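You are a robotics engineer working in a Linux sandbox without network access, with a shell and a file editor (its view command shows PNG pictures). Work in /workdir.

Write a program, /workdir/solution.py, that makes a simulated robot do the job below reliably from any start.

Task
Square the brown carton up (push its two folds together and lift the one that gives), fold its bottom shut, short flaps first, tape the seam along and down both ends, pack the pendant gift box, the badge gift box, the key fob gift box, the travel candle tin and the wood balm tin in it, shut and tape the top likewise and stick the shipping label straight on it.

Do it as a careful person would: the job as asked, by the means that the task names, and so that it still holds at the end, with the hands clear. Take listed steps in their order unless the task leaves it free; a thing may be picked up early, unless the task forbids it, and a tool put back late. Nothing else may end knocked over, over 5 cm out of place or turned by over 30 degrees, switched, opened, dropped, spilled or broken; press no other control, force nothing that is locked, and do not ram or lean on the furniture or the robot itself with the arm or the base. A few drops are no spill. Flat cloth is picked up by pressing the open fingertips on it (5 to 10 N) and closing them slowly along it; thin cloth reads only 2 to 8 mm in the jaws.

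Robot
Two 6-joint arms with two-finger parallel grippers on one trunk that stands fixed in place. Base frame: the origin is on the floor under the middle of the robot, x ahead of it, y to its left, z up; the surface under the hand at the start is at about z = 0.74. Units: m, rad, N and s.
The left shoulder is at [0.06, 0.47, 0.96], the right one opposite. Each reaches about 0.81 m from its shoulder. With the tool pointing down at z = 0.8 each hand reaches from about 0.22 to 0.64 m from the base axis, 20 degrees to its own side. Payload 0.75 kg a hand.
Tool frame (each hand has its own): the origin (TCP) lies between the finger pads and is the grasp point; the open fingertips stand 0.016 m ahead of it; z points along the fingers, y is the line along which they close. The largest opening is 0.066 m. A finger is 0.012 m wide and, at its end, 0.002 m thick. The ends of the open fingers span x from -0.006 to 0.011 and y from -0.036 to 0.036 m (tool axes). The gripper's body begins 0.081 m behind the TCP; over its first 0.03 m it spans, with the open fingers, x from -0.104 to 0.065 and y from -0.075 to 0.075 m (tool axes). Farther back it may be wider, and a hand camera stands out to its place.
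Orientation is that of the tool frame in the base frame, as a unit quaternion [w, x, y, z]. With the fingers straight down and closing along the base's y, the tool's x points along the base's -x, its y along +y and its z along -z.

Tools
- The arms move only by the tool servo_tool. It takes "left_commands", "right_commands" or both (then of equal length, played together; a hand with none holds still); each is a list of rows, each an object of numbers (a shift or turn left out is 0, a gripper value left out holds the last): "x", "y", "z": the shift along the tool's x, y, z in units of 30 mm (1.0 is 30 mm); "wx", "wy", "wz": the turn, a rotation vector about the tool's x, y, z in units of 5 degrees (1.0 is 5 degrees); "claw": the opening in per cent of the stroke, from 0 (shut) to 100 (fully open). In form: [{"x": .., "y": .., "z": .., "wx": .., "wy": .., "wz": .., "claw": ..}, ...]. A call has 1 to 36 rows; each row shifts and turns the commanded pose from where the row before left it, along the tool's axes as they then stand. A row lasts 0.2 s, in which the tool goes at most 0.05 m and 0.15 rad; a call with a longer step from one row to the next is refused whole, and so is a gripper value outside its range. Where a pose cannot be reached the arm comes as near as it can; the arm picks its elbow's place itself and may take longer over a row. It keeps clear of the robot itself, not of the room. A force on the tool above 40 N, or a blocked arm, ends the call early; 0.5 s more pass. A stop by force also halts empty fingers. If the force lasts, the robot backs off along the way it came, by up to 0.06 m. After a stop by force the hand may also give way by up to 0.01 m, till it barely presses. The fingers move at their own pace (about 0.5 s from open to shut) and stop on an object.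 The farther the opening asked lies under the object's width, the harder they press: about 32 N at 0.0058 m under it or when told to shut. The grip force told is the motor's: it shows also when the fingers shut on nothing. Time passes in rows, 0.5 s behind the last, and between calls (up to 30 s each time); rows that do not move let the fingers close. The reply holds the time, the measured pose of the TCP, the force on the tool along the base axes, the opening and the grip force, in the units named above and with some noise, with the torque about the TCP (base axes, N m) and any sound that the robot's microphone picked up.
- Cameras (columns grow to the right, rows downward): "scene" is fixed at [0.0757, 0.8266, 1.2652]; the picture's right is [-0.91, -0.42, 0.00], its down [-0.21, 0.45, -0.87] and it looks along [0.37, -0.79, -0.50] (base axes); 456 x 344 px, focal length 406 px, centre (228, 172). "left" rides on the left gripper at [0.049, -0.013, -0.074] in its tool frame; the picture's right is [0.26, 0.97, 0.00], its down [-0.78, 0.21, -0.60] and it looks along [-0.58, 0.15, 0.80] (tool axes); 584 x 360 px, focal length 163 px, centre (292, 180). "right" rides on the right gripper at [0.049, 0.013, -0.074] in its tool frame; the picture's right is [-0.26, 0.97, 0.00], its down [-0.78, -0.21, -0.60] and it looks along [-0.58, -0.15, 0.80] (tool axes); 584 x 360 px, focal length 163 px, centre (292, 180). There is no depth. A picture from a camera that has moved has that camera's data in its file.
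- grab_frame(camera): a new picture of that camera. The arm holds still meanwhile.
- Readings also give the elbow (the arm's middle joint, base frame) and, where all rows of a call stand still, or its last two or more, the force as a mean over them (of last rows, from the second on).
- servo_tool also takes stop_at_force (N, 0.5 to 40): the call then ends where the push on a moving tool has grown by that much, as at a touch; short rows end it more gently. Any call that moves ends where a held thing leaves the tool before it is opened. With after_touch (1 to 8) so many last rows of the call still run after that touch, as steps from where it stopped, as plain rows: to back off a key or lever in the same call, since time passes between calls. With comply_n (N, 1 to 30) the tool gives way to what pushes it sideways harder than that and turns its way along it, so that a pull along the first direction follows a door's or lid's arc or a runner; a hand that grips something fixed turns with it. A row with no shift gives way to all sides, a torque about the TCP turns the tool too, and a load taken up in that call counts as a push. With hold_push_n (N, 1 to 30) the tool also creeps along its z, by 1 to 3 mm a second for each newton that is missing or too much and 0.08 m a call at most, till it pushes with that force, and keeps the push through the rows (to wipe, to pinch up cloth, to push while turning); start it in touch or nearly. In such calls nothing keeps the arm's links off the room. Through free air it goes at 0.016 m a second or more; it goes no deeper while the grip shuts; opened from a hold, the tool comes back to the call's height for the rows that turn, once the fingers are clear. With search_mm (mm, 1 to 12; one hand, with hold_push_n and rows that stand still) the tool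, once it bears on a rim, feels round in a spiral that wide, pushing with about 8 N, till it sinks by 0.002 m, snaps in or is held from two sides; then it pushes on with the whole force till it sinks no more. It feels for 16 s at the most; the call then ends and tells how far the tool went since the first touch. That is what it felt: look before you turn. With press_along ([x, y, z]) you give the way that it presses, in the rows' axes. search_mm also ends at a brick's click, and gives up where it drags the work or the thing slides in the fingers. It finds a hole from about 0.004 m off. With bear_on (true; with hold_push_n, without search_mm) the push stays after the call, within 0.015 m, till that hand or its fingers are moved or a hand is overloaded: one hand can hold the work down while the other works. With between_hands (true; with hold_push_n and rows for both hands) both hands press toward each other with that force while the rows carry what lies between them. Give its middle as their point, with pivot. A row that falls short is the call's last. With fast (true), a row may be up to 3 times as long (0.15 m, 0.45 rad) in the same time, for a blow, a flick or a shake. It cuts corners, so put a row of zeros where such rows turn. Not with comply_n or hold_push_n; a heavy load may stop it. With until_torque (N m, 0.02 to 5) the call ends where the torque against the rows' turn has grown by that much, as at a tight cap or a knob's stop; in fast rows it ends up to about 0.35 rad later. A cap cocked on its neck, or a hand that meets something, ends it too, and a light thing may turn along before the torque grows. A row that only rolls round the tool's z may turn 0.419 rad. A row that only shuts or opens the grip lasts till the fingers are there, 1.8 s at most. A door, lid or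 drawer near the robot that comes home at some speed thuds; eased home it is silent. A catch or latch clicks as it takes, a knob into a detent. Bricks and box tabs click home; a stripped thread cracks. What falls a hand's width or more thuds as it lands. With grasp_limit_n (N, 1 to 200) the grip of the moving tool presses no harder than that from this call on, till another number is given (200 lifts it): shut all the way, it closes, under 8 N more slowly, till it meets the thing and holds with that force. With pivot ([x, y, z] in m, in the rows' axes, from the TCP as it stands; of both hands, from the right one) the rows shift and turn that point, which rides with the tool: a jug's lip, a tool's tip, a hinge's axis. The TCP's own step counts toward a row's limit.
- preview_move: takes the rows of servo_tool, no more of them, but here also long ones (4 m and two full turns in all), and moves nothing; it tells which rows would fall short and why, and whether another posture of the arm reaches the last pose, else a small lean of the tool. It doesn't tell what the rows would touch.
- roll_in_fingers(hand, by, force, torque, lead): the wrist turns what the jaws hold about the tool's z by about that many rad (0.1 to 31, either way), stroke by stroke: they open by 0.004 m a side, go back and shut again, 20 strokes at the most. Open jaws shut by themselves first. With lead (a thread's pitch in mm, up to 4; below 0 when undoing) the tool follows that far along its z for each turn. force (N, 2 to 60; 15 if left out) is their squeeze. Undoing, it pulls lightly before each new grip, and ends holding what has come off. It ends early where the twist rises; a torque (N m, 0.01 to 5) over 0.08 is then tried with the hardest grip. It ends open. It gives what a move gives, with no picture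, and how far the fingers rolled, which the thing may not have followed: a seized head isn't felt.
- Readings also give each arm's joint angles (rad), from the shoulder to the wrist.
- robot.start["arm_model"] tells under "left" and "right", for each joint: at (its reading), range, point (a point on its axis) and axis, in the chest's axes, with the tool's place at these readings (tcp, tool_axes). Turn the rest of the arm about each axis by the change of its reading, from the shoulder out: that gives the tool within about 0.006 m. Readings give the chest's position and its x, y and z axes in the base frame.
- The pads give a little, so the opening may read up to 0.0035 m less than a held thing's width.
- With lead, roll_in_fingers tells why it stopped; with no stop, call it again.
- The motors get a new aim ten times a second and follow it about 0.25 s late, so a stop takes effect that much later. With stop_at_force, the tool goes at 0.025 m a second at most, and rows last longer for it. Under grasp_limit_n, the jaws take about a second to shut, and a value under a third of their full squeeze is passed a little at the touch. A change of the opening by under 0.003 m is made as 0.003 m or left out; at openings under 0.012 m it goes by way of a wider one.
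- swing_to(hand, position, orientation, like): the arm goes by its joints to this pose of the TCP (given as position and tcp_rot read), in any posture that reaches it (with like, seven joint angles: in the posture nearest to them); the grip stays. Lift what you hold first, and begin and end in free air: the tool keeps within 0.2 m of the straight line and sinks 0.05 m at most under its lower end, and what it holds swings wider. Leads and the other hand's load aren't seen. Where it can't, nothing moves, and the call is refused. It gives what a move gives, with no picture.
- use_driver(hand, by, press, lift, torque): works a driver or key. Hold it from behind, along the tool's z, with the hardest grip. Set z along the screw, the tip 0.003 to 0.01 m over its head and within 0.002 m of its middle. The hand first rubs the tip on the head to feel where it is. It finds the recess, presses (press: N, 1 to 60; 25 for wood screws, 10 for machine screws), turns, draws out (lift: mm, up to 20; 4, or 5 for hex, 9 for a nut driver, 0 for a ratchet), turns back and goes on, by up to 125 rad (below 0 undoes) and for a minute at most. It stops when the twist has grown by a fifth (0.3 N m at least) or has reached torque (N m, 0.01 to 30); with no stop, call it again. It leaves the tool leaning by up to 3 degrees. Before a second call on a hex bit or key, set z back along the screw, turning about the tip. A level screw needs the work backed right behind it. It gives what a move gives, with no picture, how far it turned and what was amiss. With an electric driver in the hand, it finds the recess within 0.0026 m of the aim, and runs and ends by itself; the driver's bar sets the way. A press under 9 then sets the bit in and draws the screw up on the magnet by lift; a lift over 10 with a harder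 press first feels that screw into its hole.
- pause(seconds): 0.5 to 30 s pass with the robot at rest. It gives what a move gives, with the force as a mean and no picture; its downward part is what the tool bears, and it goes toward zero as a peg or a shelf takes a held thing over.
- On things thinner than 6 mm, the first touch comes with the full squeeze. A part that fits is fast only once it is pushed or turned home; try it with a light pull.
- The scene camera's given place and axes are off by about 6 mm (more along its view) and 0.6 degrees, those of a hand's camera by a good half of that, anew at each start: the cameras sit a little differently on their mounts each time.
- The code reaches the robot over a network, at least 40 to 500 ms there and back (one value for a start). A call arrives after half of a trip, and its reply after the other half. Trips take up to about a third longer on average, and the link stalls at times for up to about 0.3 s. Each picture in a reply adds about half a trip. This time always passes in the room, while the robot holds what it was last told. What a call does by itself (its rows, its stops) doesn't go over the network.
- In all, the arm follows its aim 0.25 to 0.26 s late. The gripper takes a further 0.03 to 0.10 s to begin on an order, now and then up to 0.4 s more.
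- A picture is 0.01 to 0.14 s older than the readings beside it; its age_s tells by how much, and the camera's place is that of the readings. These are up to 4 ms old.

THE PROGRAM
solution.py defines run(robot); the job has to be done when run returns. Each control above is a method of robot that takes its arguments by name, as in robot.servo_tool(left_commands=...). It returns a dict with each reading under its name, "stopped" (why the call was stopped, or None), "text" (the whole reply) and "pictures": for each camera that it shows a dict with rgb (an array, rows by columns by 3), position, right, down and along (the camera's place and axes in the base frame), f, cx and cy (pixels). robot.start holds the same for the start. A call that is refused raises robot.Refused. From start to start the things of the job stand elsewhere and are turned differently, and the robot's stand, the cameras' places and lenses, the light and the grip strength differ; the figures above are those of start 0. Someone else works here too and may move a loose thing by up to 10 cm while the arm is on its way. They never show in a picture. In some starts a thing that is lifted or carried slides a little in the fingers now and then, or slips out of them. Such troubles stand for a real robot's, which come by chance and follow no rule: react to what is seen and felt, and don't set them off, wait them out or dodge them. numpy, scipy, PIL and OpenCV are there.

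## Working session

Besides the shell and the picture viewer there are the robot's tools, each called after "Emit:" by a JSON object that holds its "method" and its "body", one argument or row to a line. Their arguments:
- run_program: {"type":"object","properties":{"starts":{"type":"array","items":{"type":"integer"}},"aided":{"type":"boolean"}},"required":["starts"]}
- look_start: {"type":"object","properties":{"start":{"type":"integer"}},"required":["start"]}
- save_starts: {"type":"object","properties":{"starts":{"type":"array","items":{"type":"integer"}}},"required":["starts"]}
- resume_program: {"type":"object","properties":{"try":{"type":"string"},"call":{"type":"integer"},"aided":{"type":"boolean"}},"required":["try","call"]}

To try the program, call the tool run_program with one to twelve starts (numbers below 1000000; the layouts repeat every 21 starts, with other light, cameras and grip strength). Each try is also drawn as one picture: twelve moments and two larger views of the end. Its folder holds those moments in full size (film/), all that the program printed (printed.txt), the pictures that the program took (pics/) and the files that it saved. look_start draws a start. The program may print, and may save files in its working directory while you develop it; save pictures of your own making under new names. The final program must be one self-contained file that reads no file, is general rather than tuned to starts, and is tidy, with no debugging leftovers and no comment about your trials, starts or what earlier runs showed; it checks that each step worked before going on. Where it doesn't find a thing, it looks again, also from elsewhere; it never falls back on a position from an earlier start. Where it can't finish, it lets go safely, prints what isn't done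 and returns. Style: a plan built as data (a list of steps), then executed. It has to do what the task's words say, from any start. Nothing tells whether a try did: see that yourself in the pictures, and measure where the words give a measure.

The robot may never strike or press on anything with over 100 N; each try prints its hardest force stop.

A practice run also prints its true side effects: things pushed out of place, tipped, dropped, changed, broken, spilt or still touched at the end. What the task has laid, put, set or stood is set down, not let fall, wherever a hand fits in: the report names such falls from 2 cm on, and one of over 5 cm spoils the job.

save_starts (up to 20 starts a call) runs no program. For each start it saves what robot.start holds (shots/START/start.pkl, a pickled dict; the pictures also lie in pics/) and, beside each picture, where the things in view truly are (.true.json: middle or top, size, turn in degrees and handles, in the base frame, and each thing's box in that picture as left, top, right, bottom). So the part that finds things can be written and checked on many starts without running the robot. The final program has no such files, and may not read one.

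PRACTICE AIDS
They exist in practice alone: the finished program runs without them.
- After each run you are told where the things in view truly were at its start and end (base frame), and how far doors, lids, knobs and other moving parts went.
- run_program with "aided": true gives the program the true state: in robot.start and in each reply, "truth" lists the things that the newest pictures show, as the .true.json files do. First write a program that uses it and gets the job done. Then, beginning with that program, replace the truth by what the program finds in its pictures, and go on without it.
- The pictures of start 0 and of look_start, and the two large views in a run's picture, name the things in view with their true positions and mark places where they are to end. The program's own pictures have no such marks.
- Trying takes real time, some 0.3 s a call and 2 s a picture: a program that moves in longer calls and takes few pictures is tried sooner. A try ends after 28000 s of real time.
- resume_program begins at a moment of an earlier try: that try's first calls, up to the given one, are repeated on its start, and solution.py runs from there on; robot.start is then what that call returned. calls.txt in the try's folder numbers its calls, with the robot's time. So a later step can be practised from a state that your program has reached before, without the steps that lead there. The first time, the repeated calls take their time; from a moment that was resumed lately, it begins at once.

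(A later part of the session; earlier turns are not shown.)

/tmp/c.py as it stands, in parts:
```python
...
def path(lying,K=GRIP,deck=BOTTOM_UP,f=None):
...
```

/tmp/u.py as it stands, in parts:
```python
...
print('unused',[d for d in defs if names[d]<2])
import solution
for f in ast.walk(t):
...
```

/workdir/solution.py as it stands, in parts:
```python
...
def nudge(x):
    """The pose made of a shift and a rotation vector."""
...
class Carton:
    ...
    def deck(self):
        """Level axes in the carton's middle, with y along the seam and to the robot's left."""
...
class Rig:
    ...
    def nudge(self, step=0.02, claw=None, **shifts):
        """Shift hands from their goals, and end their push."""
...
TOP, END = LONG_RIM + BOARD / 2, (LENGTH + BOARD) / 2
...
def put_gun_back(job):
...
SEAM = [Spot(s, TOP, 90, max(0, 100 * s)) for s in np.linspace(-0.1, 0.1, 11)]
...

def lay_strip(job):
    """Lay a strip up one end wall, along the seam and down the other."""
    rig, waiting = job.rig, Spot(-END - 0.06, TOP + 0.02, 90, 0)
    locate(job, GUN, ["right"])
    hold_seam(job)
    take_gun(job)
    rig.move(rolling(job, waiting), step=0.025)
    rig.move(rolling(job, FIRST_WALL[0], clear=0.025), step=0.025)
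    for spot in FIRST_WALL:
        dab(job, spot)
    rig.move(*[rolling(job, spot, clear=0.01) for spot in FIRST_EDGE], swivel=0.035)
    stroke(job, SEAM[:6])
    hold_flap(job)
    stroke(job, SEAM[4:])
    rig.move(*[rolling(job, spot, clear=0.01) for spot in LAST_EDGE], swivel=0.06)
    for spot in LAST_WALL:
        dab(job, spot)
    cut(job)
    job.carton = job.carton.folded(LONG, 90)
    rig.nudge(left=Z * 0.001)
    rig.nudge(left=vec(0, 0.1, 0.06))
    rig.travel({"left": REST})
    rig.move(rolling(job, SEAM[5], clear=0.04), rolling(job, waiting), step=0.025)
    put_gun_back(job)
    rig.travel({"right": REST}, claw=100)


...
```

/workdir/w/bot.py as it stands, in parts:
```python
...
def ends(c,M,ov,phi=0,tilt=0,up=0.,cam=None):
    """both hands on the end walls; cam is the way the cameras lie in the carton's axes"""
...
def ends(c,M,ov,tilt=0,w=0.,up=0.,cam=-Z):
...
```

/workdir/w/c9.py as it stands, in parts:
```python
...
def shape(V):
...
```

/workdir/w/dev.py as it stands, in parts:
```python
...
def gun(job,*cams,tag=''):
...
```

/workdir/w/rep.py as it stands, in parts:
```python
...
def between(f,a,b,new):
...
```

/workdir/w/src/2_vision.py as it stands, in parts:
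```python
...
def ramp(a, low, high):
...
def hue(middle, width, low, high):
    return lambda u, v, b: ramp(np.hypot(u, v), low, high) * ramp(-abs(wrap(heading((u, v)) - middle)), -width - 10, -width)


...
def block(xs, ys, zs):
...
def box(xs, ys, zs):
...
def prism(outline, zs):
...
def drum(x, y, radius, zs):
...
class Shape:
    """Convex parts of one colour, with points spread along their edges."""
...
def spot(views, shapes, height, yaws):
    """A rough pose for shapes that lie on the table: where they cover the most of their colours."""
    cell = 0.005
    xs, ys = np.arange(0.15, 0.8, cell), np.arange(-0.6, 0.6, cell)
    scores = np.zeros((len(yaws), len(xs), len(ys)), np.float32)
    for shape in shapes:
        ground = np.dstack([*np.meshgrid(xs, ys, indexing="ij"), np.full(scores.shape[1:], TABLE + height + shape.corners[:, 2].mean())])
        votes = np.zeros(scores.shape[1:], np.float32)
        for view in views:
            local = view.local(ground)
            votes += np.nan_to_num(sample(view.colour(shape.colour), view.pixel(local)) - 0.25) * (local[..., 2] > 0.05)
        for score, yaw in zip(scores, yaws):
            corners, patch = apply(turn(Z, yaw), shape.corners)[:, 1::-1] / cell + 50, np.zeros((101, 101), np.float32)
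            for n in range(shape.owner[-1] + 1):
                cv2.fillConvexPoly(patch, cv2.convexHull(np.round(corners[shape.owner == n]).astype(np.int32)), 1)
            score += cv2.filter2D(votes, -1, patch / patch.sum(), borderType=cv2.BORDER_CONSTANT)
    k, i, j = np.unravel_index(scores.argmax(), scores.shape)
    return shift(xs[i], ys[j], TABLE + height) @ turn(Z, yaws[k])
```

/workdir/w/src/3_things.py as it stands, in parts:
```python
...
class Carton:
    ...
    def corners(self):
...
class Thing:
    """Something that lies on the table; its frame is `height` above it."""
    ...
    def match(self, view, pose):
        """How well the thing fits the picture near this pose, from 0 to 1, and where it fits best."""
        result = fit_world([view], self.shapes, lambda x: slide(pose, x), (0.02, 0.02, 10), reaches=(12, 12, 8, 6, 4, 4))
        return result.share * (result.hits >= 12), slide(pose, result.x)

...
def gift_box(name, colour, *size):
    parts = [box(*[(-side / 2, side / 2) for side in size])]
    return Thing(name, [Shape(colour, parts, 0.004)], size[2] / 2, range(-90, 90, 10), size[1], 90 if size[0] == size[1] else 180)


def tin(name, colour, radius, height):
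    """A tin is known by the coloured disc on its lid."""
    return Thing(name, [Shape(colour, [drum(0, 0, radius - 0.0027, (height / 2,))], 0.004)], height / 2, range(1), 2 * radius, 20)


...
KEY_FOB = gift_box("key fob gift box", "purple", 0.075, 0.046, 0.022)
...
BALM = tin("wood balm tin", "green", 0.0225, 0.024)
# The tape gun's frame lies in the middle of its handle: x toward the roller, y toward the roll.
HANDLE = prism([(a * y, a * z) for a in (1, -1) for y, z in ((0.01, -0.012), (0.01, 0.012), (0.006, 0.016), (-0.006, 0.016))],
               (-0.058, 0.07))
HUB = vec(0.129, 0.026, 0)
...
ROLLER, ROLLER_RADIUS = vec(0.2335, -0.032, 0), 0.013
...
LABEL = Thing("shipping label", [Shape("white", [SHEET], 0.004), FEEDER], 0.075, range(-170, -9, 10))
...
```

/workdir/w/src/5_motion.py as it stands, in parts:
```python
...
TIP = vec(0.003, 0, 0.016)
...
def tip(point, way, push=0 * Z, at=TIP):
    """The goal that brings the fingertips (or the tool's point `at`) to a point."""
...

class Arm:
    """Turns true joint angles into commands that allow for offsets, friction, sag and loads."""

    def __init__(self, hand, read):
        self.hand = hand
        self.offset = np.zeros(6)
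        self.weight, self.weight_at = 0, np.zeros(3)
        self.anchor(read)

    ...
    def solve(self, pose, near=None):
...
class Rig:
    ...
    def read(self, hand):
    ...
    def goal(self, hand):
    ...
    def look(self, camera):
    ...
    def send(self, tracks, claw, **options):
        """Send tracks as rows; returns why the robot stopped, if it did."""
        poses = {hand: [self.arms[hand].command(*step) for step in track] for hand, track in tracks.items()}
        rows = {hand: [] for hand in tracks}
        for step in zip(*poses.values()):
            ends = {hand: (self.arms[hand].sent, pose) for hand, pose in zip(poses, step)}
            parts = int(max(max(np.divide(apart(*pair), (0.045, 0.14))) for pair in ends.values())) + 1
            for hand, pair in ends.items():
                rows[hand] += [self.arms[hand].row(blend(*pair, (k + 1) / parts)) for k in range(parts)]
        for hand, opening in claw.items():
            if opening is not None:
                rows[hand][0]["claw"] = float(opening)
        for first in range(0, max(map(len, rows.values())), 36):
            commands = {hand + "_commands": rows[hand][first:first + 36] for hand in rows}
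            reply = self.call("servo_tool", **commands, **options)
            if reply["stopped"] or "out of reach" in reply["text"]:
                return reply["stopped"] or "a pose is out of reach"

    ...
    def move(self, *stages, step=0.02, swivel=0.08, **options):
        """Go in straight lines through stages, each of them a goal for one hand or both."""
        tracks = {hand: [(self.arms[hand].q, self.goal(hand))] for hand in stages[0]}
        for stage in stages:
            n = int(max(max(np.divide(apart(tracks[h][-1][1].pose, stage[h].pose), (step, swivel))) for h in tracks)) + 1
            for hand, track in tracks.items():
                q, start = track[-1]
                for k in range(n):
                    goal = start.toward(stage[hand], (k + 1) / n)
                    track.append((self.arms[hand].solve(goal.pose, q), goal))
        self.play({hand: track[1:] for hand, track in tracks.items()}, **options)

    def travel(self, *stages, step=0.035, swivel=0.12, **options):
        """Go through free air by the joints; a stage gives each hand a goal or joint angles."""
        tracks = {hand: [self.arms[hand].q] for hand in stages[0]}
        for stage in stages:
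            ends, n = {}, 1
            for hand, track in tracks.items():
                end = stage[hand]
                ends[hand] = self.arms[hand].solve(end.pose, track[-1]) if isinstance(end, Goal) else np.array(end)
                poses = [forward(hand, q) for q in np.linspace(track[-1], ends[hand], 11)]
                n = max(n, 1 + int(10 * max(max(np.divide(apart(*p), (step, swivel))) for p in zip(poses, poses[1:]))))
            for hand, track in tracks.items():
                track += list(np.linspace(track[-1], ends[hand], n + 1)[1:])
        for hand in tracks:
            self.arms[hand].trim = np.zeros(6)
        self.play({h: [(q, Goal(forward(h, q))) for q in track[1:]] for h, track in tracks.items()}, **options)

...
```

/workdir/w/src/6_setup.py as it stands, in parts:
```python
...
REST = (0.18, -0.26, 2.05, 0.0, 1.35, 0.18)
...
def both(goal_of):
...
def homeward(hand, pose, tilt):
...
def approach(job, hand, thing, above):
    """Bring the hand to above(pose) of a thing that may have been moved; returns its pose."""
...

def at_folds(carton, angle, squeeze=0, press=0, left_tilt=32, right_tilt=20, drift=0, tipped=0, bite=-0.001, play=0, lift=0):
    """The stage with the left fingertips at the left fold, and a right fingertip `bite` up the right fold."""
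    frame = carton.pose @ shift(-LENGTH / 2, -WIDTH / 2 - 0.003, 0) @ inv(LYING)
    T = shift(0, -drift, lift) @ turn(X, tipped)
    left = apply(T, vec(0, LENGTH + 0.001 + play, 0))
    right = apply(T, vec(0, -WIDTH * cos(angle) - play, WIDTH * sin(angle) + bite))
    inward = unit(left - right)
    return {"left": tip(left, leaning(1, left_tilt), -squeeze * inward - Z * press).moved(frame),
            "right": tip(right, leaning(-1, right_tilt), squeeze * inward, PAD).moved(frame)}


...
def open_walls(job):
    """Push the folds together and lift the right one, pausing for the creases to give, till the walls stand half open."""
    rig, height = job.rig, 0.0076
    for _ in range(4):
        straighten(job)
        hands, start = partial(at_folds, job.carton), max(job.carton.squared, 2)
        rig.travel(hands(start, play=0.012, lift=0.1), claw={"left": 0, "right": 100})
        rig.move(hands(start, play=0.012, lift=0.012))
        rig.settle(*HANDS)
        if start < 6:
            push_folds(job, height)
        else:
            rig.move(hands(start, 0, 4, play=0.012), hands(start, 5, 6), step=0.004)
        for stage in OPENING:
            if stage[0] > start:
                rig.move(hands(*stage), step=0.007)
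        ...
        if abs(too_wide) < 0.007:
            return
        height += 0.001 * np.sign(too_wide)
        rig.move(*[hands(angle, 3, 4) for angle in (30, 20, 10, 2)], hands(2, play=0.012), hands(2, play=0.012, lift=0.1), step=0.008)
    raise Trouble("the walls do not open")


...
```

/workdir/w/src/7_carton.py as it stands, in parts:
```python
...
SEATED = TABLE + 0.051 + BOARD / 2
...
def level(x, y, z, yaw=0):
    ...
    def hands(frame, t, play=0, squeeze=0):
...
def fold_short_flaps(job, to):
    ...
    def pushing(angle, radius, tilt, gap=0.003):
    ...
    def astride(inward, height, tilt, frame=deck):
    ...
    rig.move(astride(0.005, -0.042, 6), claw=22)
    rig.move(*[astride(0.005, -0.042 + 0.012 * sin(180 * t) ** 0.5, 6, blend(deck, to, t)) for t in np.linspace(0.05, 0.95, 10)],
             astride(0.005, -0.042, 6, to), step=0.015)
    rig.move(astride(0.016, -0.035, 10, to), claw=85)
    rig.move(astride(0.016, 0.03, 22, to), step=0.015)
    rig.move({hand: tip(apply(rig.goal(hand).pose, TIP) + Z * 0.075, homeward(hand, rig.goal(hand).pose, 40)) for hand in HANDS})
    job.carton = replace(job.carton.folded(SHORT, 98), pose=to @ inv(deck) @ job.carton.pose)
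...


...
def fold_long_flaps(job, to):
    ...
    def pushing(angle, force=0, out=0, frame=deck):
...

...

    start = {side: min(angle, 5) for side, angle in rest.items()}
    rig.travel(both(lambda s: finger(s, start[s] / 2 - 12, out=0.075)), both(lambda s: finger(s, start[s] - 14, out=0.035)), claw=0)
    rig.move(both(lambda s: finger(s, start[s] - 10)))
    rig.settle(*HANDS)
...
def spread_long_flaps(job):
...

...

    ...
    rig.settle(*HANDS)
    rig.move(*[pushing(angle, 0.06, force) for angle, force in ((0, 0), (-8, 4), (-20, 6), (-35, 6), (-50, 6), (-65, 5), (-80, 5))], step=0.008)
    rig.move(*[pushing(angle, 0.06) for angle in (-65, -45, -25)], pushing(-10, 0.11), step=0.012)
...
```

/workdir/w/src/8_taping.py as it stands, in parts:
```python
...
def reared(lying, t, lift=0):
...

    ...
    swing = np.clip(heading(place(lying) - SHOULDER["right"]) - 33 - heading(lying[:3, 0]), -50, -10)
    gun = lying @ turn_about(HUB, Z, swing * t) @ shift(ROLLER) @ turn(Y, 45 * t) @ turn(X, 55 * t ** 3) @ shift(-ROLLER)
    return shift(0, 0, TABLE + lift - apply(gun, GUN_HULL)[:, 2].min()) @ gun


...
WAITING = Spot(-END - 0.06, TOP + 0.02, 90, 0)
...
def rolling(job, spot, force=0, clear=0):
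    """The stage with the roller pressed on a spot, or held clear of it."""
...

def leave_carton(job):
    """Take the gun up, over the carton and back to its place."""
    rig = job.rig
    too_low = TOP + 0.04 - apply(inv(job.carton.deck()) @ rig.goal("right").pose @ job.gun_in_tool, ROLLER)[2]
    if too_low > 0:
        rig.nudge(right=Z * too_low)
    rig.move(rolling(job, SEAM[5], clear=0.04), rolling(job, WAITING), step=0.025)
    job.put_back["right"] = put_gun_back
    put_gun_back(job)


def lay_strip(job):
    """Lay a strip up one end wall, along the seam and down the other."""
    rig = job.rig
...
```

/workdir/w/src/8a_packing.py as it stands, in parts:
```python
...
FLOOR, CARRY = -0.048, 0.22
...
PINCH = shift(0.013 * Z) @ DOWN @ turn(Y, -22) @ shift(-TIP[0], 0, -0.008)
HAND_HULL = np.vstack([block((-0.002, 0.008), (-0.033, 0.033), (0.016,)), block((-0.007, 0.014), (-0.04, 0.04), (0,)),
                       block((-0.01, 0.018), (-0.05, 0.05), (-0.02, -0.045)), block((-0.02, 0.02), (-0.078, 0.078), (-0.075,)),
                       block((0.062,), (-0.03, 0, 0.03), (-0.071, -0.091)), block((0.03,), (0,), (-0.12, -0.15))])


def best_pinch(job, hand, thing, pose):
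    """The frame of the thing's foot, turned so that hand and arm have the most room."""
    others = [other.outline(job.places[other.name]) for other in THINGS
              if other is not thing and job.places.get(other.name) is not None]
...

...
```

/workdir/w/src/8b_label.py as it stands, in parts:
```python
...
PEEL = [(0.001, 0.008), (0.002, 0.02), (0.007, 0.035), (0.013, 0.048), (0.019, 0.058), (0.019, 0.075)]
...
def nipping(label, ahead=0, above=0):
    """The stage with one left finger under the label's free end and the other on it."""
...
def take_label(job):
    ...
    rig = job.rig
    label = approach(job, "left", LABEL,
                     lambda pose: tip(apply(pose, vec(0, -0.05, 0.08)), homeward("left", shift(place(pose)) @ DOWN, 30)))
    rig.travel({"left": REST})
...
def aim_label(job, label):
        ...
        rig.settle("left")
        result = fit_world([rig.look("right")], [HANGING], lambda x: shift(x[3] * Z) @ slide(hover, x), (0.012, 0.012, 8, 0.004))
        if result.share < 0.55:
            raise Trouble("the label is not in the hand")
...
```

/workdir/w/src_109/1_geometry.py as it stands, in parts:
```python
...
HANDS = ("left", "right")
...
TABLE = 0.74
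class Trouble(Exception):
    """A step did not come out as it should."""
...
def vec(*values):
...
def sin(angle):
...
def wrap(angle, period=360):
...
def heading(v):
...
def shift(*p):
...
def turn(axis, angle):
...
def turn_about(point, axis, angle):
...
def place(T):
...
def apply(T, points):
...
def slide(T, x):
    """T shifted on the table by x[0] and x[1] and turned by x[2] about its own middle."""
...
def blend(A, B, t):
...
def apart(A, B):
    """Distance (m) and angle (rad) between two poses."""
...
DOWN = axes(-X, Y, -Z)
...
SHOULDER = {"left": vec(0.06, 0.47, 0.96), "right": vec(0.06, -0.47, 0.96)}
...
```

View /workdir/w/a.png

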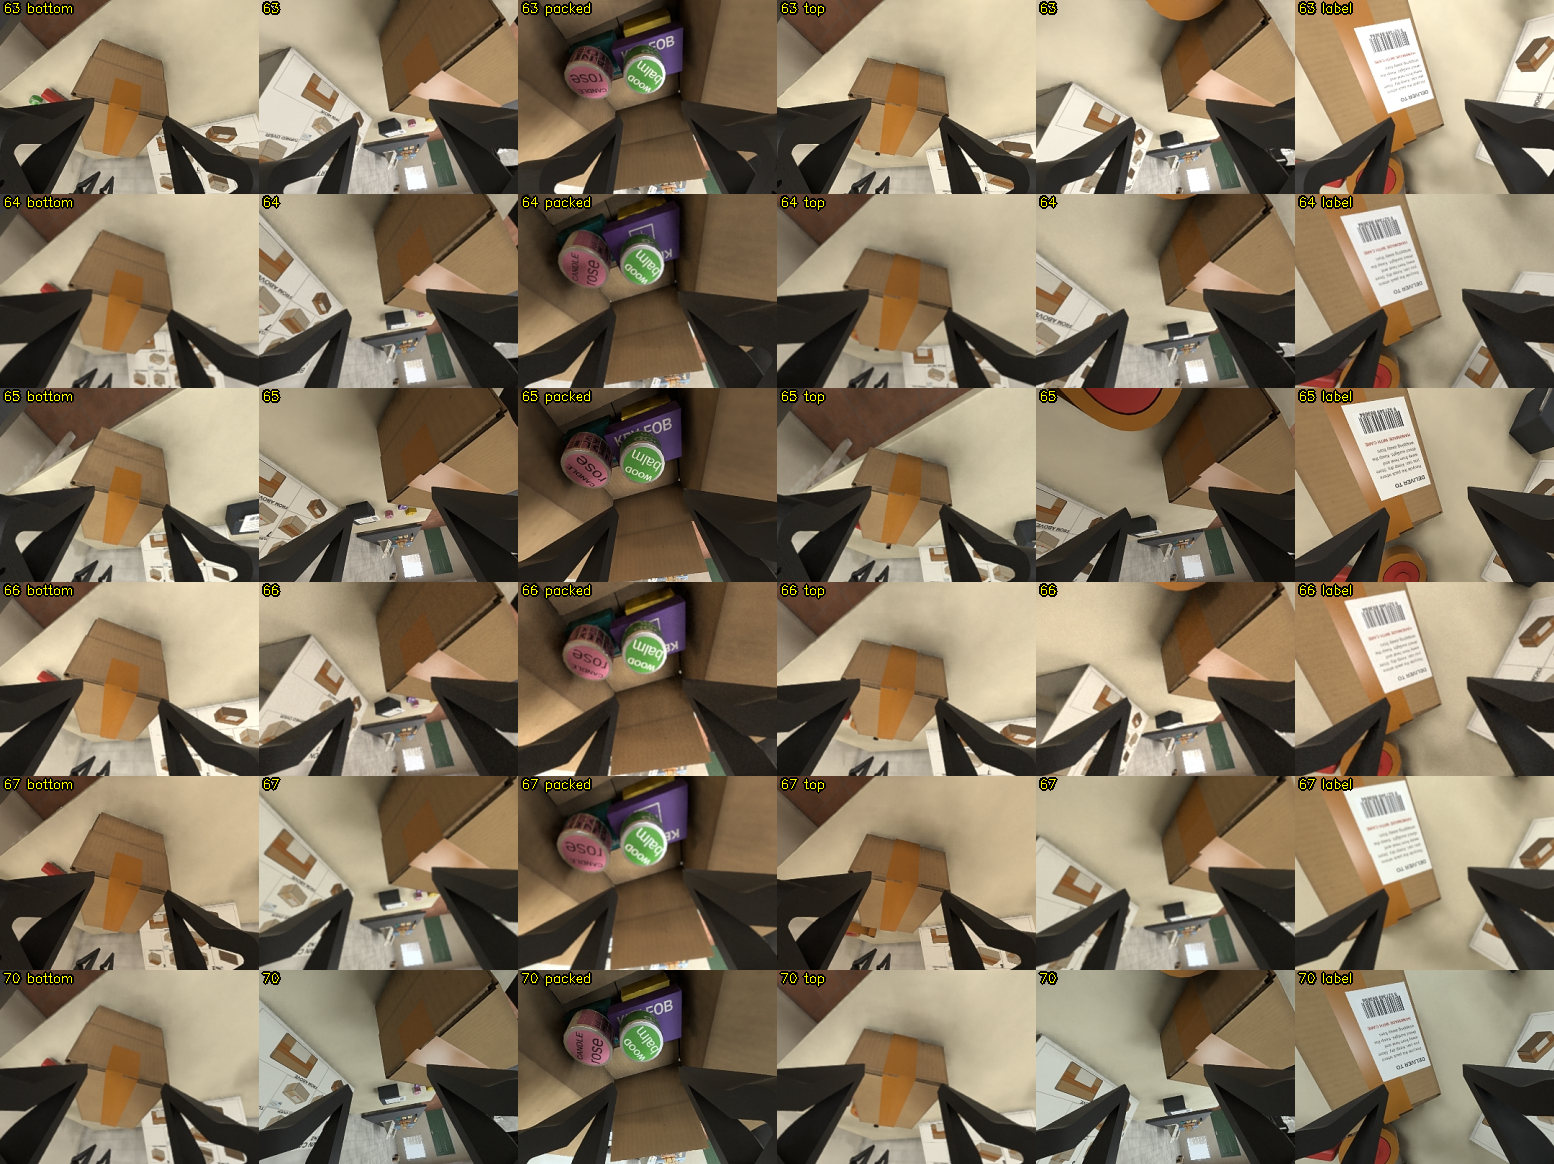

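```bash
cd /workdir; cat > /tmp/e.py <<'E'
import sys;sys.path.insert(0,'/workdir/w');from rep import *
rep('2_','''    return lambda u, v, b: ramp(np.hypot(u, v), low, high) * ramp(-abs(wrap(heading((u, v)) - middle)), -width - 10, -width)''',
'''    def likeness(u, v, _):
        return ramp(np.hypot(u, v), low, high) * ramp(-abs(wrap(heading((u, v)) - middle)), -width - 10, -width)

    return likeness''',
'''        ground = np.dstack([*np.meshgrid(xs, ys, indexing="ij"), np.full(scores.shape[1:], TABLE + height + shape.corners[:, 2].mean())])''',
'''        z = TABLE + height + shape.corners[:, 2].mean()
        ground = np.dstack([*np.meshgrid(xs, ys, indexing="ij"), np.full(scores.shape[1:], z)])''')
rep('3_','''(0.02, 0.02, 10), reaches=(12, 12, 8, 6, 4, 4))''','''(0.02, 0.02, 10),
                           reaches=(12, 12, 8, 6, 4, 4))''',
'''    parts = [box(*[(-side / 2, side / 2) for side in size])]
    return Thing(name, [Shape(colour, parts, 0.004)], size[2] / 2, range(-90, 90, 10), size[1], 90 if size[0] == size[1] else 180)''',
'''    shape = Shape(colour, [box(*[(-side / 2, side / 2) for side in size])], 0.004)
    return Thing(name, [shape], size[2] / 2, range(-90, 90, 10), size[1], 90 if size[0] == size[1] else 180)''',
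'''    return Thing(name, [Shape(colour, [drum(0, 0, radius - 0.0027, (height / 2,))], 0.004)], height / 2, range(1), 2 * radius, 20)''',
'''    disc = Shape(colour, [drum(0, 0, radius - 0.0027, (height / 2,))], 0.004)
    return Thing(name, [disc], height / 2, range(1), 2 * radius, 20)''',
'''HANDLE = prism([(a * y, a * z) for a in (1, -1) for y, z in ((0.01, -0.012), (0.01, 0.012), (0.006, 0.016), (-0.006, 0.016))],
               (-0.058, 0.07))''','''HANDLE_SECTION = vec((0.01, -0.012), (0.01, 0.012), (0.006, 0.016), (-0.006, 0.016))
HANDLE = prism(np.vstack([HANDLE_SECTION, -HANDLE_SECTION]), (-0.058, 0.07))''')
rep('5_','''            n = int(max(max(np.divide(apart(tracks[h][-1][1].pose, stage[h].pose), (step, swivel))) for h in tracks)) + 1
''','''            n = max(steps(tracks[hand][-1][1].pose, stage[hand].pose, step, swivel) for hand in tracks)
''','''parts = int(max(max(np.divide(apart(*pair), (0.045, 0.14))) for pair in ends.values())) + 1''','''parts = max(steps(*pair, 0.045, 0.14) for pair in ends.values())''',
'''                n = max(n, 1 + int(10 * max(max(np.divide(apart(*p), (step, swivel))) for p in zip(poses, poses[1:]))))''',
'''                n = max(n, *[steps(*pair, step / 10, swivel / 10) for pair in zip(poses, poses[1:])])''',
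'''class Arm:''','''def steps(A, B, step, swivel):
    """How many steps of at most this length (m) and turn (rad) lead from one pose to another."""
    return int(max(np.divide(apart(A, B), (step, swivel)))) + 1


class Arm:''')
rep('6_','''right_tilt=20, drift=0, tipped=0, bite=-0.001, play=0, lift=0):''','''right_tilt=20, drift=0, tipped=0,
             bite=-0.001, play=0, lift=0):''','''"""Push the folds together and lift the right one, pausing for the creases to give, till the walls stand half open."""''','''"""Push the folds together and lift the right one, till the walls stand half open."""''',
'''        rig.move(*[hands(angle, 3, 4) for angle in (30, 20, 10, 2)], hands(2, play=0.012), hands(2, play=0.012, lift=0.1), step=0.008)''',
'''        rig.move(*[hands(angle, 3, 4) for angle in (30, 20, 10, 2)],
                 hands(2, play=0.012), hands(2, play=0.012, lift=0.1), step=0.008)''')
rep('7_','''    rig.move(*[astride(0.005, -0.042 + 0.012 * sin(180 * t) ** 0.5, 6, blend(deck, to, t)) for t in np.linspace(0.05, 0.95, 10)],
             astride(0.005, -0.042, 6, to), step=0.015)''','''    rig.move(*[astride(0.005, -0.042 + 0.012 * sin(180 * t) ** 0.5, 6, blend(deck, to, t))
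               for t in np.linspace(0.05, 0.95, 10)], astride(0.005, -0.042, 6, to), step=0.015)''',
'''    rig.move({hand: tip(apply(rig.goal(hand).pose, TIP) + Z * 0.075, homeward(hand, rig.goal(hand).pose, 40)) for hand in HANDS})''',
'''    poses = {hand: rig.goal(hand).pose for hand in HANDS}
    rig.move({hand: tip(apply(pose, TIP) + Z * 0.075, homeward(hand, pose, 40)) for hand, pose in poses.items()})''',
'''out=0.075)), both(lambda s''','''out=0.075)),
               both(lambda s''',
'''    rig.move(*[pushing(angle, 0.06, force) for angle, force in ((0, 0), (-8, 4), (-20, 6), (-35, 6), (-50, 6), (-65, 5), (-80, 5))], step=0.008)''',
'''    forces = {0: 0, -8: 4, -20: 6, -35: 6, -50: 6, -65: 5, -80: 5}
    rig.move(*[pushing(angle, 0.06, force) for angle, force in forces.items()], step=0.008)''')
rep('8_','''    gun = lying @ turn_about(HUB, Z, swing * t) @ shift(ROLLER) @ turn(Y, 45 * t) @ turn(X, 55 * t ** 3) @ shift(-ROLLER)''','''    gun = lying @ turn_about(HUB, Z, swing * t) @ turn_about(ROLLER, Y, 45 * t) @ turn_about(ROLLER, X, 55 * t ** 3)''')
between('8a','HAND_HULL =','\n\ndef best_pinch','''HAND_HULL = np.vstack([
    block((-0.002, 0.008), (-0.033, 0.033), (0.016,)), block((-0.007, 0.014), (-0.04, 0.04), (0,)),
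    block((-0.01, 0.018), (-0.05, 0.05), (-0.02, -0.045)), block((-0.02, 0.02), (-0.078, 0.078), (-0.075,)),
    block((0.062,), (-0.03, 0, 0.03), (-0.071, -0.091)), block((0.03,), (0,), (-0.12, -0.15))])
''')
rep('8b','''    label = approach(job, "left", LABEL,
                     lambda pose: tip(apply(pose, vec(0, -0.05, 0.08)), homeward("left", shift(place(pose)) @ DOWN, 30)))''','''
    def above(pose):
        return tip(apply(pose, vec(0, -0.05, 0.08)), homeward("left", shift(place(pose)) @ DOWN, 30))

    label = approach(job, "left", LABEL, above)''','''slide(hover, x), (0.012, 0.012, 8, 0.004))''','''slide(hover, x),
                           (0.012, 0.012, 8, 0.004))''')
E
python3 /tmp/e.py; awk 'length>120 {print FILENAME":"FNR": "$0}' w/src/*.py; python3 w/mk.py final; sed -i 's/^import solution$//' /tmp/u.py; python3 /tmp/u.py
cat > /tmp/a.py <<'E'
exec(open('/workdir/w/lib.py').read())
arm=Arm('left',vec(*REST))
def ok(label):
    try:
        arm.solve(tip(apply(label, vec(0, -0.05, 0.08)), homeward("left", shift(place(label)) @ DOWN, 30)).pose,vec(*REST))
        q=-vec(*REST);m=9;r=0
        for p in [(-0.03,.13),(-.04,.06),(-.035,0),(0,0)]+PEEL+[(0,.14)]:
            T=nipping(label,*p)['left'].pose;q=arm.solve(T,q);m=min(m,abs(q[4]));r=max(r,norm(apply(T,-Z*.2)-SHOULDER['left']))
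        return 's' if m<.1 else 'r' if r>.575 else '.'
    except Trouble: return 'X'
for yaw in (-135,-120,-105,-90,-75,-60,-45):
    print('yaw',yaw,'  '.join('y%.2f:'%y+''.join(ok(level(x,y,.815,yaw)) for x in np.arange(.44,.75,.03)) for y in (.2,.25,.3,.35,.4,.45)))
print('x',np.arange(.44,.75,.03))
class J: pass
job=J();job.rig=J();job.rig.arms={h:Arm(h,vec(*REST)) for h in HANDS};job.places={};job.carton=Carton(level(.36,.045,SEATED,90),88)
for th,yaws in ((KEY_FOB,(-135,-90,-45)),(BALM,(0,))):
  for yaw in yaws:
    o=[]
    for y in (.22,.3,.38,.46,.54):
        s=''
        for x in np.arange(.2,.72,.04):
            f=best_pinch(job,'left',th,level(x,y,TABLE+th.height,yaw))
            try:
                qs=[job.rig.arms['left'].solve(shift(0,0,z)@f@PINCH,REST) for z in (0,.08,CARRY)];s+='s' if min(q[4] for q in qs)<.1 else '.'
            except Trouble: s+='X'
        o.append('y%.2f:'%y+s)
    print(th.name[:4],yaw,*o)
print('x',np.arange(.2,.72,.04))
E
python3 /tmp/a.py
```

```text
unused []
spot unused locals {'score'}
undefined {'within'}
yaw -135 y0.20:..........X  y0.25:..........X  y0.30:..........X  y0.35:...........  y0.40:...........  y0.45:...........
yaw -120 y0.20:..........X  y0.25:...........  y0.30:...........  y0.35:...........  y0.40:...........  y0.45:...........
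yaw -105 y0.20:...........  y0.25:..........s  y0.30:..........s  y0.35:...........  y0.40:...........  y0.45:...........
yaw -90 y0.20:...........  y0.25:...........  y0.30:...........  y0.35:...........  y0.40:...........  y0.45:...........
yaw -75 y0.20:...........  y0.25:...........  y0.30:...........  y0.35:...........  y0.40:...........  y0.45:...........
yaw -60 y0.20:.........XX  y0.25:..........r  y0.30:...........  y0.35:...........  y0.40:...........  y0.45:...........
yaw -45 y0.20:......XXXXX  y0.25:.......rXXX  y0.30:.........XX  y0.35:..........r  y0.40:...........  y0.45:...........
x [0.44 0.47 0.5  0.53 0.56 0.59 0.62 0.65 0.68 0.71 0.74]
key  -135 y0.22:..........XXX y0.30:...........XX y0.38:............X y0.46:............X y0.54:.............
key  -90 y0.22:...........XX y0.30:...........XX y0.38:...........XX y0.46:...........XX y0.54:...........XX
key  -45 y0.22:.sss........X y0.30:XX..........X y0.38:X............ y0.46:............. y0.54:............X
wood 0 y0.22:............X y0.30:............. y0.38:............. y0.46:............. y0.54:.............
x [0.2  0.24 0.28 0.32 0.36 0.4  0.44 0.48 0.52 0.56 0.6  0.64 0.68]
```

```bash
cd /workdir; python3 w/mk.py 17 109_start25 17 <<'E'
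_dab=dab;_see=see_gun;FAULT=[1]
def dab(job,spot):
    global see_gun
    if FAULT:
        FAULT.clear();job.rig.move(rolling(job,spot,clear=.008),step=.01)
        def blind(job): job.rig.look('right');gun(job,tag='blind');return False
        see_gun=blind
        raise Trouble('injected')
    _dab(job,spot)
_wd=withdraw
def withdraw(job,hand):
    global see_gun
    _wd(job,hand)
    if hand=='right': see_gun=_see;job.rig.look('right');print(job.rig.robot.T['red tape gun'])
E
```

```text
resume 109_start25 call 545
```

Emit:
{"method": "resume_program", "body": {
  "try": "109_start25",
  "call": 545,
  "aided": true
}}

```text
start 25: the program ran to its end; ended at 1112 s after 185 calls; force stops 1, the hardest at 40 N; side effects: none; picture: runs/111_start25/film.png
truly, at the start (base frame, m): brown carton middle [0.425, 0.105, 0.742], turned -90.0 degrees; pendant gift box middle [0.31, 0.295, 0.753], turned -86.0 degrees; brown carton inside top [0.38, 0.105, 0.818], turned -90.0 degrees; badge gift box middle [0.315, 0.39, 0.756], turned -96.0 degrees; key fob gift box middle [0.395, 0.3, 0.751], turned -93.0 degrees; travel candle tin middle [0.405, 0.4, 0.759], turned -90.0 degrees; wood balm tin middle [0.435, -0.39, 0.752], turned -90.0 degrees; shipping label middle [0.54, 0.34, 0.815], turned -90.0 degrees; brown carton back bottom flap middle [0.336, -0.045, 0.751], turned to 0.0 degrees (shut 90.0, open 0.0); brown carton back wall middle [0.425, -0.045, 0.751], turned to 178.0 degrees (shut 90.0, open 0.0); brown carton front bottom flap middle [0.336, 0.105, 0.742], turned to 0.0 degrees (shut 90.0, open 0.0); brown carton left bottom flap middle [0.34, 0.14, 0.748], turned to 0.0 degrees (shut 90.0, open 0.0); label feeder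 middle [0.566, 0.34, 0.777], turned -90.0 degrees; brown carton left wall middle [0.425, 0.14, 0.748], turned to 2.0 degrees (shut 90.0, open 0.0); brown carton back top flap middle [0.514, -0.045, 0.751], turned to 0.0 degrees (shut 90.0, open 0.0); brown carton left top flap middle [0.51, 0.14, 0.748], turned to 0.0 degrees (shut 90.0, open 0.0)
truly, at the end (base frame, m): brown carton middle [0.402, 0.017, 0.792], turned -42.0 degrees; shipping label middle [0.54, 0.34, 0.815], turned -90.0 degrees; brown carton right top flap middle [0.406, -0.093, 0.834], turned to 97.5 degrees (shut 90.0, open 0.0); brown carton back top flap middle [0.329, -0.073, 0.843], turned to 90.4 degrees (shut 90.0, open 0.0); brown carton left top flap middle [0.299, 0.009, 0.834], turned to 98.1 degrees (shut 90.0, open 0.0); brown carton front top flap middle [0.376, -0.012, 0.843], turned to 90.5 degrees (shut 90.0, open 0.0); brown carton right wall middle [0.435, -0.118, 0.792], turned to 87.4 degrees (shut 90.0, open 0.0); brown carton back wall middle [0.303, -0.101, 0.792], turned to 92.6 degrees (shut 90.0, open 0.0); red tape gun middle [0.456, -0.282, 0.769], turned 5.0 degrees; brown carton left wall middle [0.27, 0.033, 0.792], turned to 87.4 degrees (shut 90.0, open 0.0); label feeder middle [0.566, 0.34, 0.777], turned -90.0 degrees
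truly, parts that move: brown carton back bottom flap turns from 90 (shut) to 0 (open) degrees: 0 at the start, 0 to 90.5 on the way, 90.2 at the end; brown carton back wall turns from 90 (shut) to 0 (open) degrees: 178 at the start, 45 to 178 on the way, 92.6 at the end; brown carton front bottom flap turns from 90 (shut) to 0 (open) degrees: 0 at the start, 0 to 90.5 on the way, 90.1 at the end; brown carton left bottom flap turns from 90 (shut) to 0 (open) degrees: 0 at the start, 0 to 172 on the way, 92.2 at the end; brown carton left wall turns from 90 (shut) to 0 (open) degrees: 2 at the start, 2 to 135 on the way, 87.4 at the end; brown carton back top flap turns from 90 (shut) to 0 (open) degrees: 0 at the start, -79.6 to 90.6 on the way, 90.4 at the end; brown carton left top flap turns from 90 (shut) to 0 (open) degrees: 0 at the start, 0 to 172 on the way, 98.1 at the end; brown carton front top flap turns from 90 (shut) to 0 (open) degrees: 0 at the start, -76.5 to 90.5 on the way, 90.5 at the end
Could not tape the top: injected.
   FAILED at call 566 ['tape:1545', 'lay_strip:1501', 'dab:1969']
 >> 567  c 412,-89,792 y48 e -5,4,0 -1.2 w 87.4 lb 92
    # MOVED pendant g 576 434,-60,757 47.0 -> 577 377,-14,757 47.0
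    # MOVED badge gif 576 385,-113,760 47.0 -> 577 329,-68,760 48.0
   G 578 blind at -2,-178,37 e-t -6,6,-1 t0 l-0 y1 miss 0,-4,2 F -5,3,-6 g21.8
   G 580 blind at -75,-296,-33 e-t -7,3,1 t39 l24 y-54 miss -2,-3,-1 F 3,-1,-4 g21.8
   G 583 blind at -56,-292,-76 e-t -5,6,-4 t85 l87 y-2 miss -4,-0,-5 F -0,-0,-0 g21.8
{'name': 'red tape gun', 'centre': [0.453, -0.286, 0.769], 'size': [0.307, 0.125, 0.058], 'yaw': 5.0, 'tilt': 0, 'foot_top_z': [0.74, 0.798], 'handles': [[0.362, -0.311, 0.769]], 'n': 595}
 m0.89    # 705 STOP row 4 (right hand): the force on the tool passed its limit at 40 N (the re
 m0.84 [17]
```

```bash
cd /workdir; cat > /tmp/e.py <<'E'
import sys;sys.path.insert(0,'/workdir/w');from rep import *
between('8_','def leave_carton(job):','def lay_strip','''def leave_carton(job):
    """Take the gun up, over the carton and back to its place."""
    rig = job.rig
    roller = apply(inv(job.carton.deck()) @ rig.goal("right").pose @ job.gun_in_tool, ROLLER)
    if roller[2] < TOP + 0.04:
        rig.nudge(right=Z * (TOP + 0.04 - roller[2]))
    over_the_top = [rolling(job, SEAM[5], clear=0.04)] if roller[1] > 0 else []
    rig.move(*over_the_top, rolling(job, WAITING), step=0.025)
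    job.put_back["right"] = put_gun_back
    put_gun_back(job)


''')
E
python3 /tmp/e.py; python3 w/mk.py final; python3 /tmp/u.py; python3 -c "import solution"; cp solution.py w/final_112.py
```

```text
unused []
spot unused locals {'score'}
undefined {'within'}
```

Emit:
{"method": "run_program", "body": {
  "starts": [105,106,107,108,111,117,123,126,127,128,129,140]
}}

```text
start 105: the program ran to its end; ended at 1209 s after 748 calls; force stops 0; side effects: none; picture: runs/112_start105/film.png
truly, at the start (base frame, m): brown carton middle [0.369, 0.123, 0.742], turned -97.0 degrees; pendant gift box middle [0.305, 0.301, 0.753], turned -88.0 degrees; brown carton inside top [0.325, 0.128, 0.818], turned -97.0 degrees; badge gift box middle [0.337, 0.39, 0.756], turned -115.0 degrees; key fob gift box middle [0.374, 0.298, 0.751], turned -90.0 degrees; travel candle tin middle [0.453, 0.42, 0.759], turned -74.0 degrees; wood balm tin middle [0.322, -0.409, 0.752], turned -76.0 degrees; shipping label middle [0.559, 0.384, 0.815], turned -76.0 degrees; brown carton back bottom flap middle [0.262, -0.015, 0.751], turned to 0.0 degrees (shut 90.0, open 0.0); brown carton back wall middle [0.35, -0.026, 0.751], turned to 178.0 degrees (shut 90.0, open 0.0); brown carton front bottom flap middle [0.281, 0.133, 0.742], turned to 0.0 degrees (shut 90.0, open 0.0); brown carton back top flap middle [0.439, -0.037, 0.751], turned to 0.0 degrees (shut 90.0, open 0.0); brown carton left bottom flap middle [0.289, 0.168, 0.748], turned to 0.0 degrees (shut 90.0, open 0.0); brown carton left wall middle [0.373, 0.157, 0.748], turned to 2.0 degrees (shut 90.0, open 0.0); brown carton front top flap middle [0.457, 0.112, 0.742], turned to 0.0 degrees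 (shut 90.0, open 0.0); brown carton left top flap middle [0.457, 0.147, 0.748], turned to 0.0 degrees (shut 90.0, open 0.0)
truly, at the end (base frame, m): brown carton middle [0.469, -0.024, 0.792], turned -44.0 degrees; shipping label middle [0.442, -0.059, 0.845], turned -134.0 degrees; red tape gun middle [0.454, -0.28, 0.769], turned 5.0 degrees; label feeder middle [0.584, 0.39, 0.777], turned -76.0 degrees; brown carton back top flap middle [0.393, -0.111, 0.843], turned to 90.3 degrees (shut 90.0, open 0.0); brown carton back wall middle [0.367, -0.138, 0.792], turned to 92.3 degrees (shut 90.0, open 0.0); brown carton right wall middle [0.498, -0.159, 0.792], turned to 87.7 degrees (shut 90.0, open 0.0); brown carton front top flap middle [0.443, -0.051, 0.843], turned to 90.5 degrees (shut 90.0, open 0.0); brown carton left top flap middle [0.366, -0.028, 0.834], turned to 97.2 degrees (shut 90.0, open 0.0)
truly, parts that move: brown carton back bottom flap turns from 90 (shut) to 0 (open) degrees: 0 at the start, 0 to 90.5 on the way, 90.2 at the end; brown carton back wall turns from 90 (shut) to 0 (open) degrees: 178 at the start, 45 to 178 on the way, 92.3 at the end; brown carton front bottom flap turns from 90 (shut) to 0 (open) degrees: 0 at the start, 0 to 90.6 on the way, 90.2 at the end; brown carton back top flap turns from 90 (shut) to 0 (open) degrees: 0 at the start, -80.7 to 90.6 on the way, 90.3 at the end; brown carton left bottom flap turns from 90 (shut) to 0 (open) degrees: 0 at the start, 0 to 172 on the way, 93.9 at the end; brown carton left wall turns from 90 (shut) to 0 (open) degrees: 2 at the start, 2 to 135 on the way, 87.7 at the end; brown carton front top flap turns from 90 (shut) to 0 (open) degrees: 0 at the start, -74.4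 to 90.5 on the way, 90.5 at the end; brown carton left top flap turns from 90 (shut) to 0 (open) degrees: 0 at the start, 0 to 172 on the way, 97.2 at the end
The carton is packed, taped and labelled.

start 106: the program ran to its end; ended at 1047 s after 705 calls; force stops 0; side effects: none; picture: runs/112_start106/film.png
truly, at the start (base frame, m): brown carton middle [0.396, 0.104, 0.742], turned -77.0 degrees; pendant gift box middle [0.313, 0.293, 0.753], turned -87.0 degrees; brown carton inside top [0.353, 0.094, 0.818], turned -77.0 degrees; badge gift box middle [0.294, 0.399, 0.756], turned -114.0 degrees; key fob gift box middle [0.428, 0.289, 0.751], turned -84.0 degrees; travel candle tin middle [0.387, 0.386, 0.759], turned -90.0 degrees; wood balm tin middle [0.414, -0.441, 0.752], turned -93.0 degrees; shipping label middle [0.516, 0.389, 0.815], turned -98.0 degrees; label feeder middle [0.542, 0.386, 0.777], turned -98.0 degrees; brown carton back bottom flap middle [0.345, -0.062, 0.751], turned to 0.0 degrees (shut 90.0, open 0.0); brown carton left top flap middle [0.471, 0.158, 0.748], turned to 0.0 degrees (shut 90.0, open 0.0); brown carton front bottom flap middle [0.31, 0.084, 0.742], turned to 0.0 degrees (shut 90.0, open 0.0); brown carton left wall middle [0.388, 0.139, 0.748], turned to 2.0 degrees (shut 90.0, open 0.0); brown carton back wall middle [0.431, -0.041, 0.751], turned to 178.0 degrees (shut 90.0, open 0.0); brown carton left bottom flap middle [0.306, 0.119, 0.748], turned to 0.0 degrees (shut 90.0, open 0.0); brown carton front top flap middle [0.483, 0.125, 0.742], turned to 0.0 degrees (shut 90.0, open 0.0)
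truly, at the end (base frame, m): brown carton middle [0.456, -0.023, 0.792], turned -43.0 degrees; shipping label middle [0.428, -0.059, 0.845], turned -132.0 degrees; red tape gun middle [0.449, -0.279, 0.769], turned 4.0 degrees; label feeder middle [0.542, 0.386, 0.777], turned -98.0 degrees; brown carton back wall middle [0.356, -0.139, 0.792], turned to 92.4 degrees (shut 90.0, open 0.0); brown carton back top flap middle [0.382, -0.112, 0.843], turned to 90.3 degrees (shut 90.0, open 0.0); brown carton right wall middle [0.488, -0.158, 0.792], turned to 87.6 degrees (shut 90.0, open 0.0); brown carton front top flap middle [0.43, -0.051, 0.843], turned to 90.5 degrees (shut 90.0, open 0.0); brown carton left top flap middle [0.353, -0.03, 0.835], turned to 96.9 degrees (shut 90.0, open 0.0)
truly, parts that move: brown carton back bottom flap turns from 90 (shut) to 0 (open) degrees: 0 at the start, 0 to 90.5 on the way, 90.4 at the end; brown carton left top flap turns from 90 (shut) to 0 (open) degrees: 0 at the start, 0 to 172 on the way, 96.9 at the end; brown carton front bottom flap turns from 90 (shut) to 0 (open) degrees: 0 at the start, 0 to 90.5 on the way, 90.2 at the end; brown carton left wall turns from 90 (shut) to 0 (open) degrees: 2 at the start, 2 to 135 on the way, 87.6 at the end; brown carton back wall turns from 90 (shut) to 0 (open) degrees: 178 at the start, 45 to 178 on the way, 92.4 at the end; brown carton left bottom flap turns from 90 (shut) to 0 (open) degrees: 0 at the start, 0 to 172 on the way, 92.3 at the end; brown carton front top flap turns from 90 (shut) to 0 (open) degrees: 0 at the start, -74.7 to 90.5 on the way, 90.5 at the end; brown carton back top flap turns from 90 (shut) to 0 (open) degrees: 0 at the start, -80.3 to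 90.5 on the way, 90.3 at the end
The carton is packed, taped and labelled.

start 107: the program ran to its end; ended at 1116 s after 729 calls; force stops 0; side effects: none; picture: runs/112_start107/film.png
truly, at the start (base frame, m): brown carton middle [0.48, 0.103, 0.742], turned -115.0 degrees; pendant gift box middle [0.355, 0.309, 0.753], turned -100.0 degrees; brown carton inside top [0.44, 0.122, 0.818], turned -115.0 degrees; badge gift box middle [0.441, 0.414, 0.756], turned -115.0 degrees; key fob gift box middle [0.484, 0.3, 0.751], turned -106.0 degrees; travel candle tin middle [0.577, 0.385, 0.759], turned -77.0 degrees; wood balm tin middle [0.595, -0.412, 0.752], turned -123.0 degrees; shipping label middle [0.675, 0.254, 0.815], turned -87.0 degrees; brown carton back bottom flap middle [0.336, 0.005, 0.751], turned to 0.0 degrees (shut 90.0, open 0.0); brown carton right bottom flap middle [0.324, -0.028, 0.744], turned to -0.0 degrees (shut 90.0, open 0.0); brown carton back wall middle [0.416, -0.033, 0.751], turned to 178.0 degrees (shut 90.0, open 0.0); brown carton back top flap middle [0.496, -0.071, 0.751], turned to 0.0 degrees (shut 90.0, open 0.0); brown carton front bottom flap middle [0.4, 0.141, 0.742], turned to 0.0 degrees (shut 90.0, open 0.0); brown carton left bottom flap middle [0.419, 0.171, 0.748], turned to 0.0 degrees (shut 90.0, open 0.0); brown carton left wall middle [0.496, 0.135, 0.748], turned to 2.0 degrees (shut 90.0, open 0.0); brown carton front top flap middle [0.561, 0.065, 0.742], turned to 0.0 degrees (shut 90.0, open 0.0)
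truly, at the end (base frame, m): brown carton middle [0.456, -0.028, 0.792], turned -42.0 degrees; shipping label middle [0.431, -0.064, 0.845], turned -130.0 degrees; red tape gun middle [0.497, -0.282, 0.769], turned 5.0 degrees; brown carton back wall middle [0.359, -0.147, 0.792], turned to 92.4 degrees (shut 90.0, open 0.0); brown carton back top flap middle [0.385, -0.118, 0.843], turned to 90.3 degrees (shut 90.0, open 0.0); brown carton right wall middle [0.492, -0.162, 0.792], turned to 87.6 degrees (shut 90.0, open 0.0); brown carton front top flap middle [0.431, -0.056, 0.843], turned to 90.5 degrees (shut 90.0, open 0.0); brown carton left top flap middle [0.353, -0.037, 0.835], turned to 96.6 degrees (shut 90.0, open 0.0)
truly, parts that move: brown carton back bottom flap turns from 90 (shut) to 0 (open) degrees: 0 at the start, 0 to 90.5 on the way, 90.3 at the end; brown carton right bottom flap turns from 90 (shut) to 0 (open) degrees: -0 at the start, -0 to 172 on the way, 93.2 at the end; brown carton back wall turns from 90 (shut) to 0 (open) degrees: 178 at the start, 45 to 178 on the way, 92.4 at the end; brown carton back top flap turns from 90 (shut) to 0 (open) degrees: 0 at the start, -77.6 to 90.5 on the way, 90.3 at the end; brown carton front bottom flap turns from 90 (shut) to 0 (open) degrees: 0 at the start, 0 to 90.5 on the way, 90.2 at the end; brown carton left bottom flap turns from 90 (shut) to 0 (open) degrees: 0 at the start, 0 to 172 on the way, 93.3 at the end; brown carton left wall turns from 90 (shut) to 0 (open) degrees: 2 at the start, 2 to 135 on the way, 87.6 at the end; brown carton front top flap turns from 90 (shut) to 0 (open) degrees: 0 at the start, -74.7 to 90.5 on the way, 90.5 at the end
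The carton is packed, taped and labelled.

start 108: the program ran to its end; ended at 1155 s after 714 calls; force stops 0; side effects: none; picture: runs/112_start108/film.png
truly, at the start (base frame, m): brown carton middle [0.391, 0.121, 0.742], turned -74.0 degrees; pendant gift box middle [0.346, 0.309, 0.753], turned -72.0 degrees; brown carton inside top [0.349, 0.109, 0.818], turned -74.0 degrees; badge gift box middle [0.292, 0.403, 0.756], turned -103.0 degrees; key fob gift box middle [0.441, 0.336, 0.751], turned -98.0 degrees; travel candle tin middle [0.418, 0.423, 0.759], turned -100.0 degrees; wood balm tin middle [0.551, -0.4, 0.752], turned -93.0 degrees; shipping label middle [0.555, 0.34, 0.815], turned -60.0 degrees; brown carton back bottom flap middle [0.348, -0.047, 0.751], turned to 0.0 degrees (shut 90.0, open 0.0); brown carton front bottom flap middle [0.306, 0.097, 0.742], turned to 0.0 degrees (shut 90.0, open 0.0); brown carton left bottom flap middle [0.3, 0.131, 0.748], turned to 0.0 degrees (shut 90.0, open 0.0); brown carton back wall middle [0.433, -0.023, 0.751], turned to 178.0 degrees (shut 90.0, open 0.0); brown carton left wall middle [0.382, 0.155, 0.748], turned to 2.0 degrees (shut 90.0, open 0.0); label feeder middle [0.577, 0.353, 0.777], turned -60.0 degrees; brown carton back top flap middle [0.518, 0.002, 0.751], turned to 0.0 degrees (shut 90.0, open 0.0); brown carton front top flap middle [0.477, 0.146, 0.742], turned to 0.0 degrees (shut 90.0, open 0.0)
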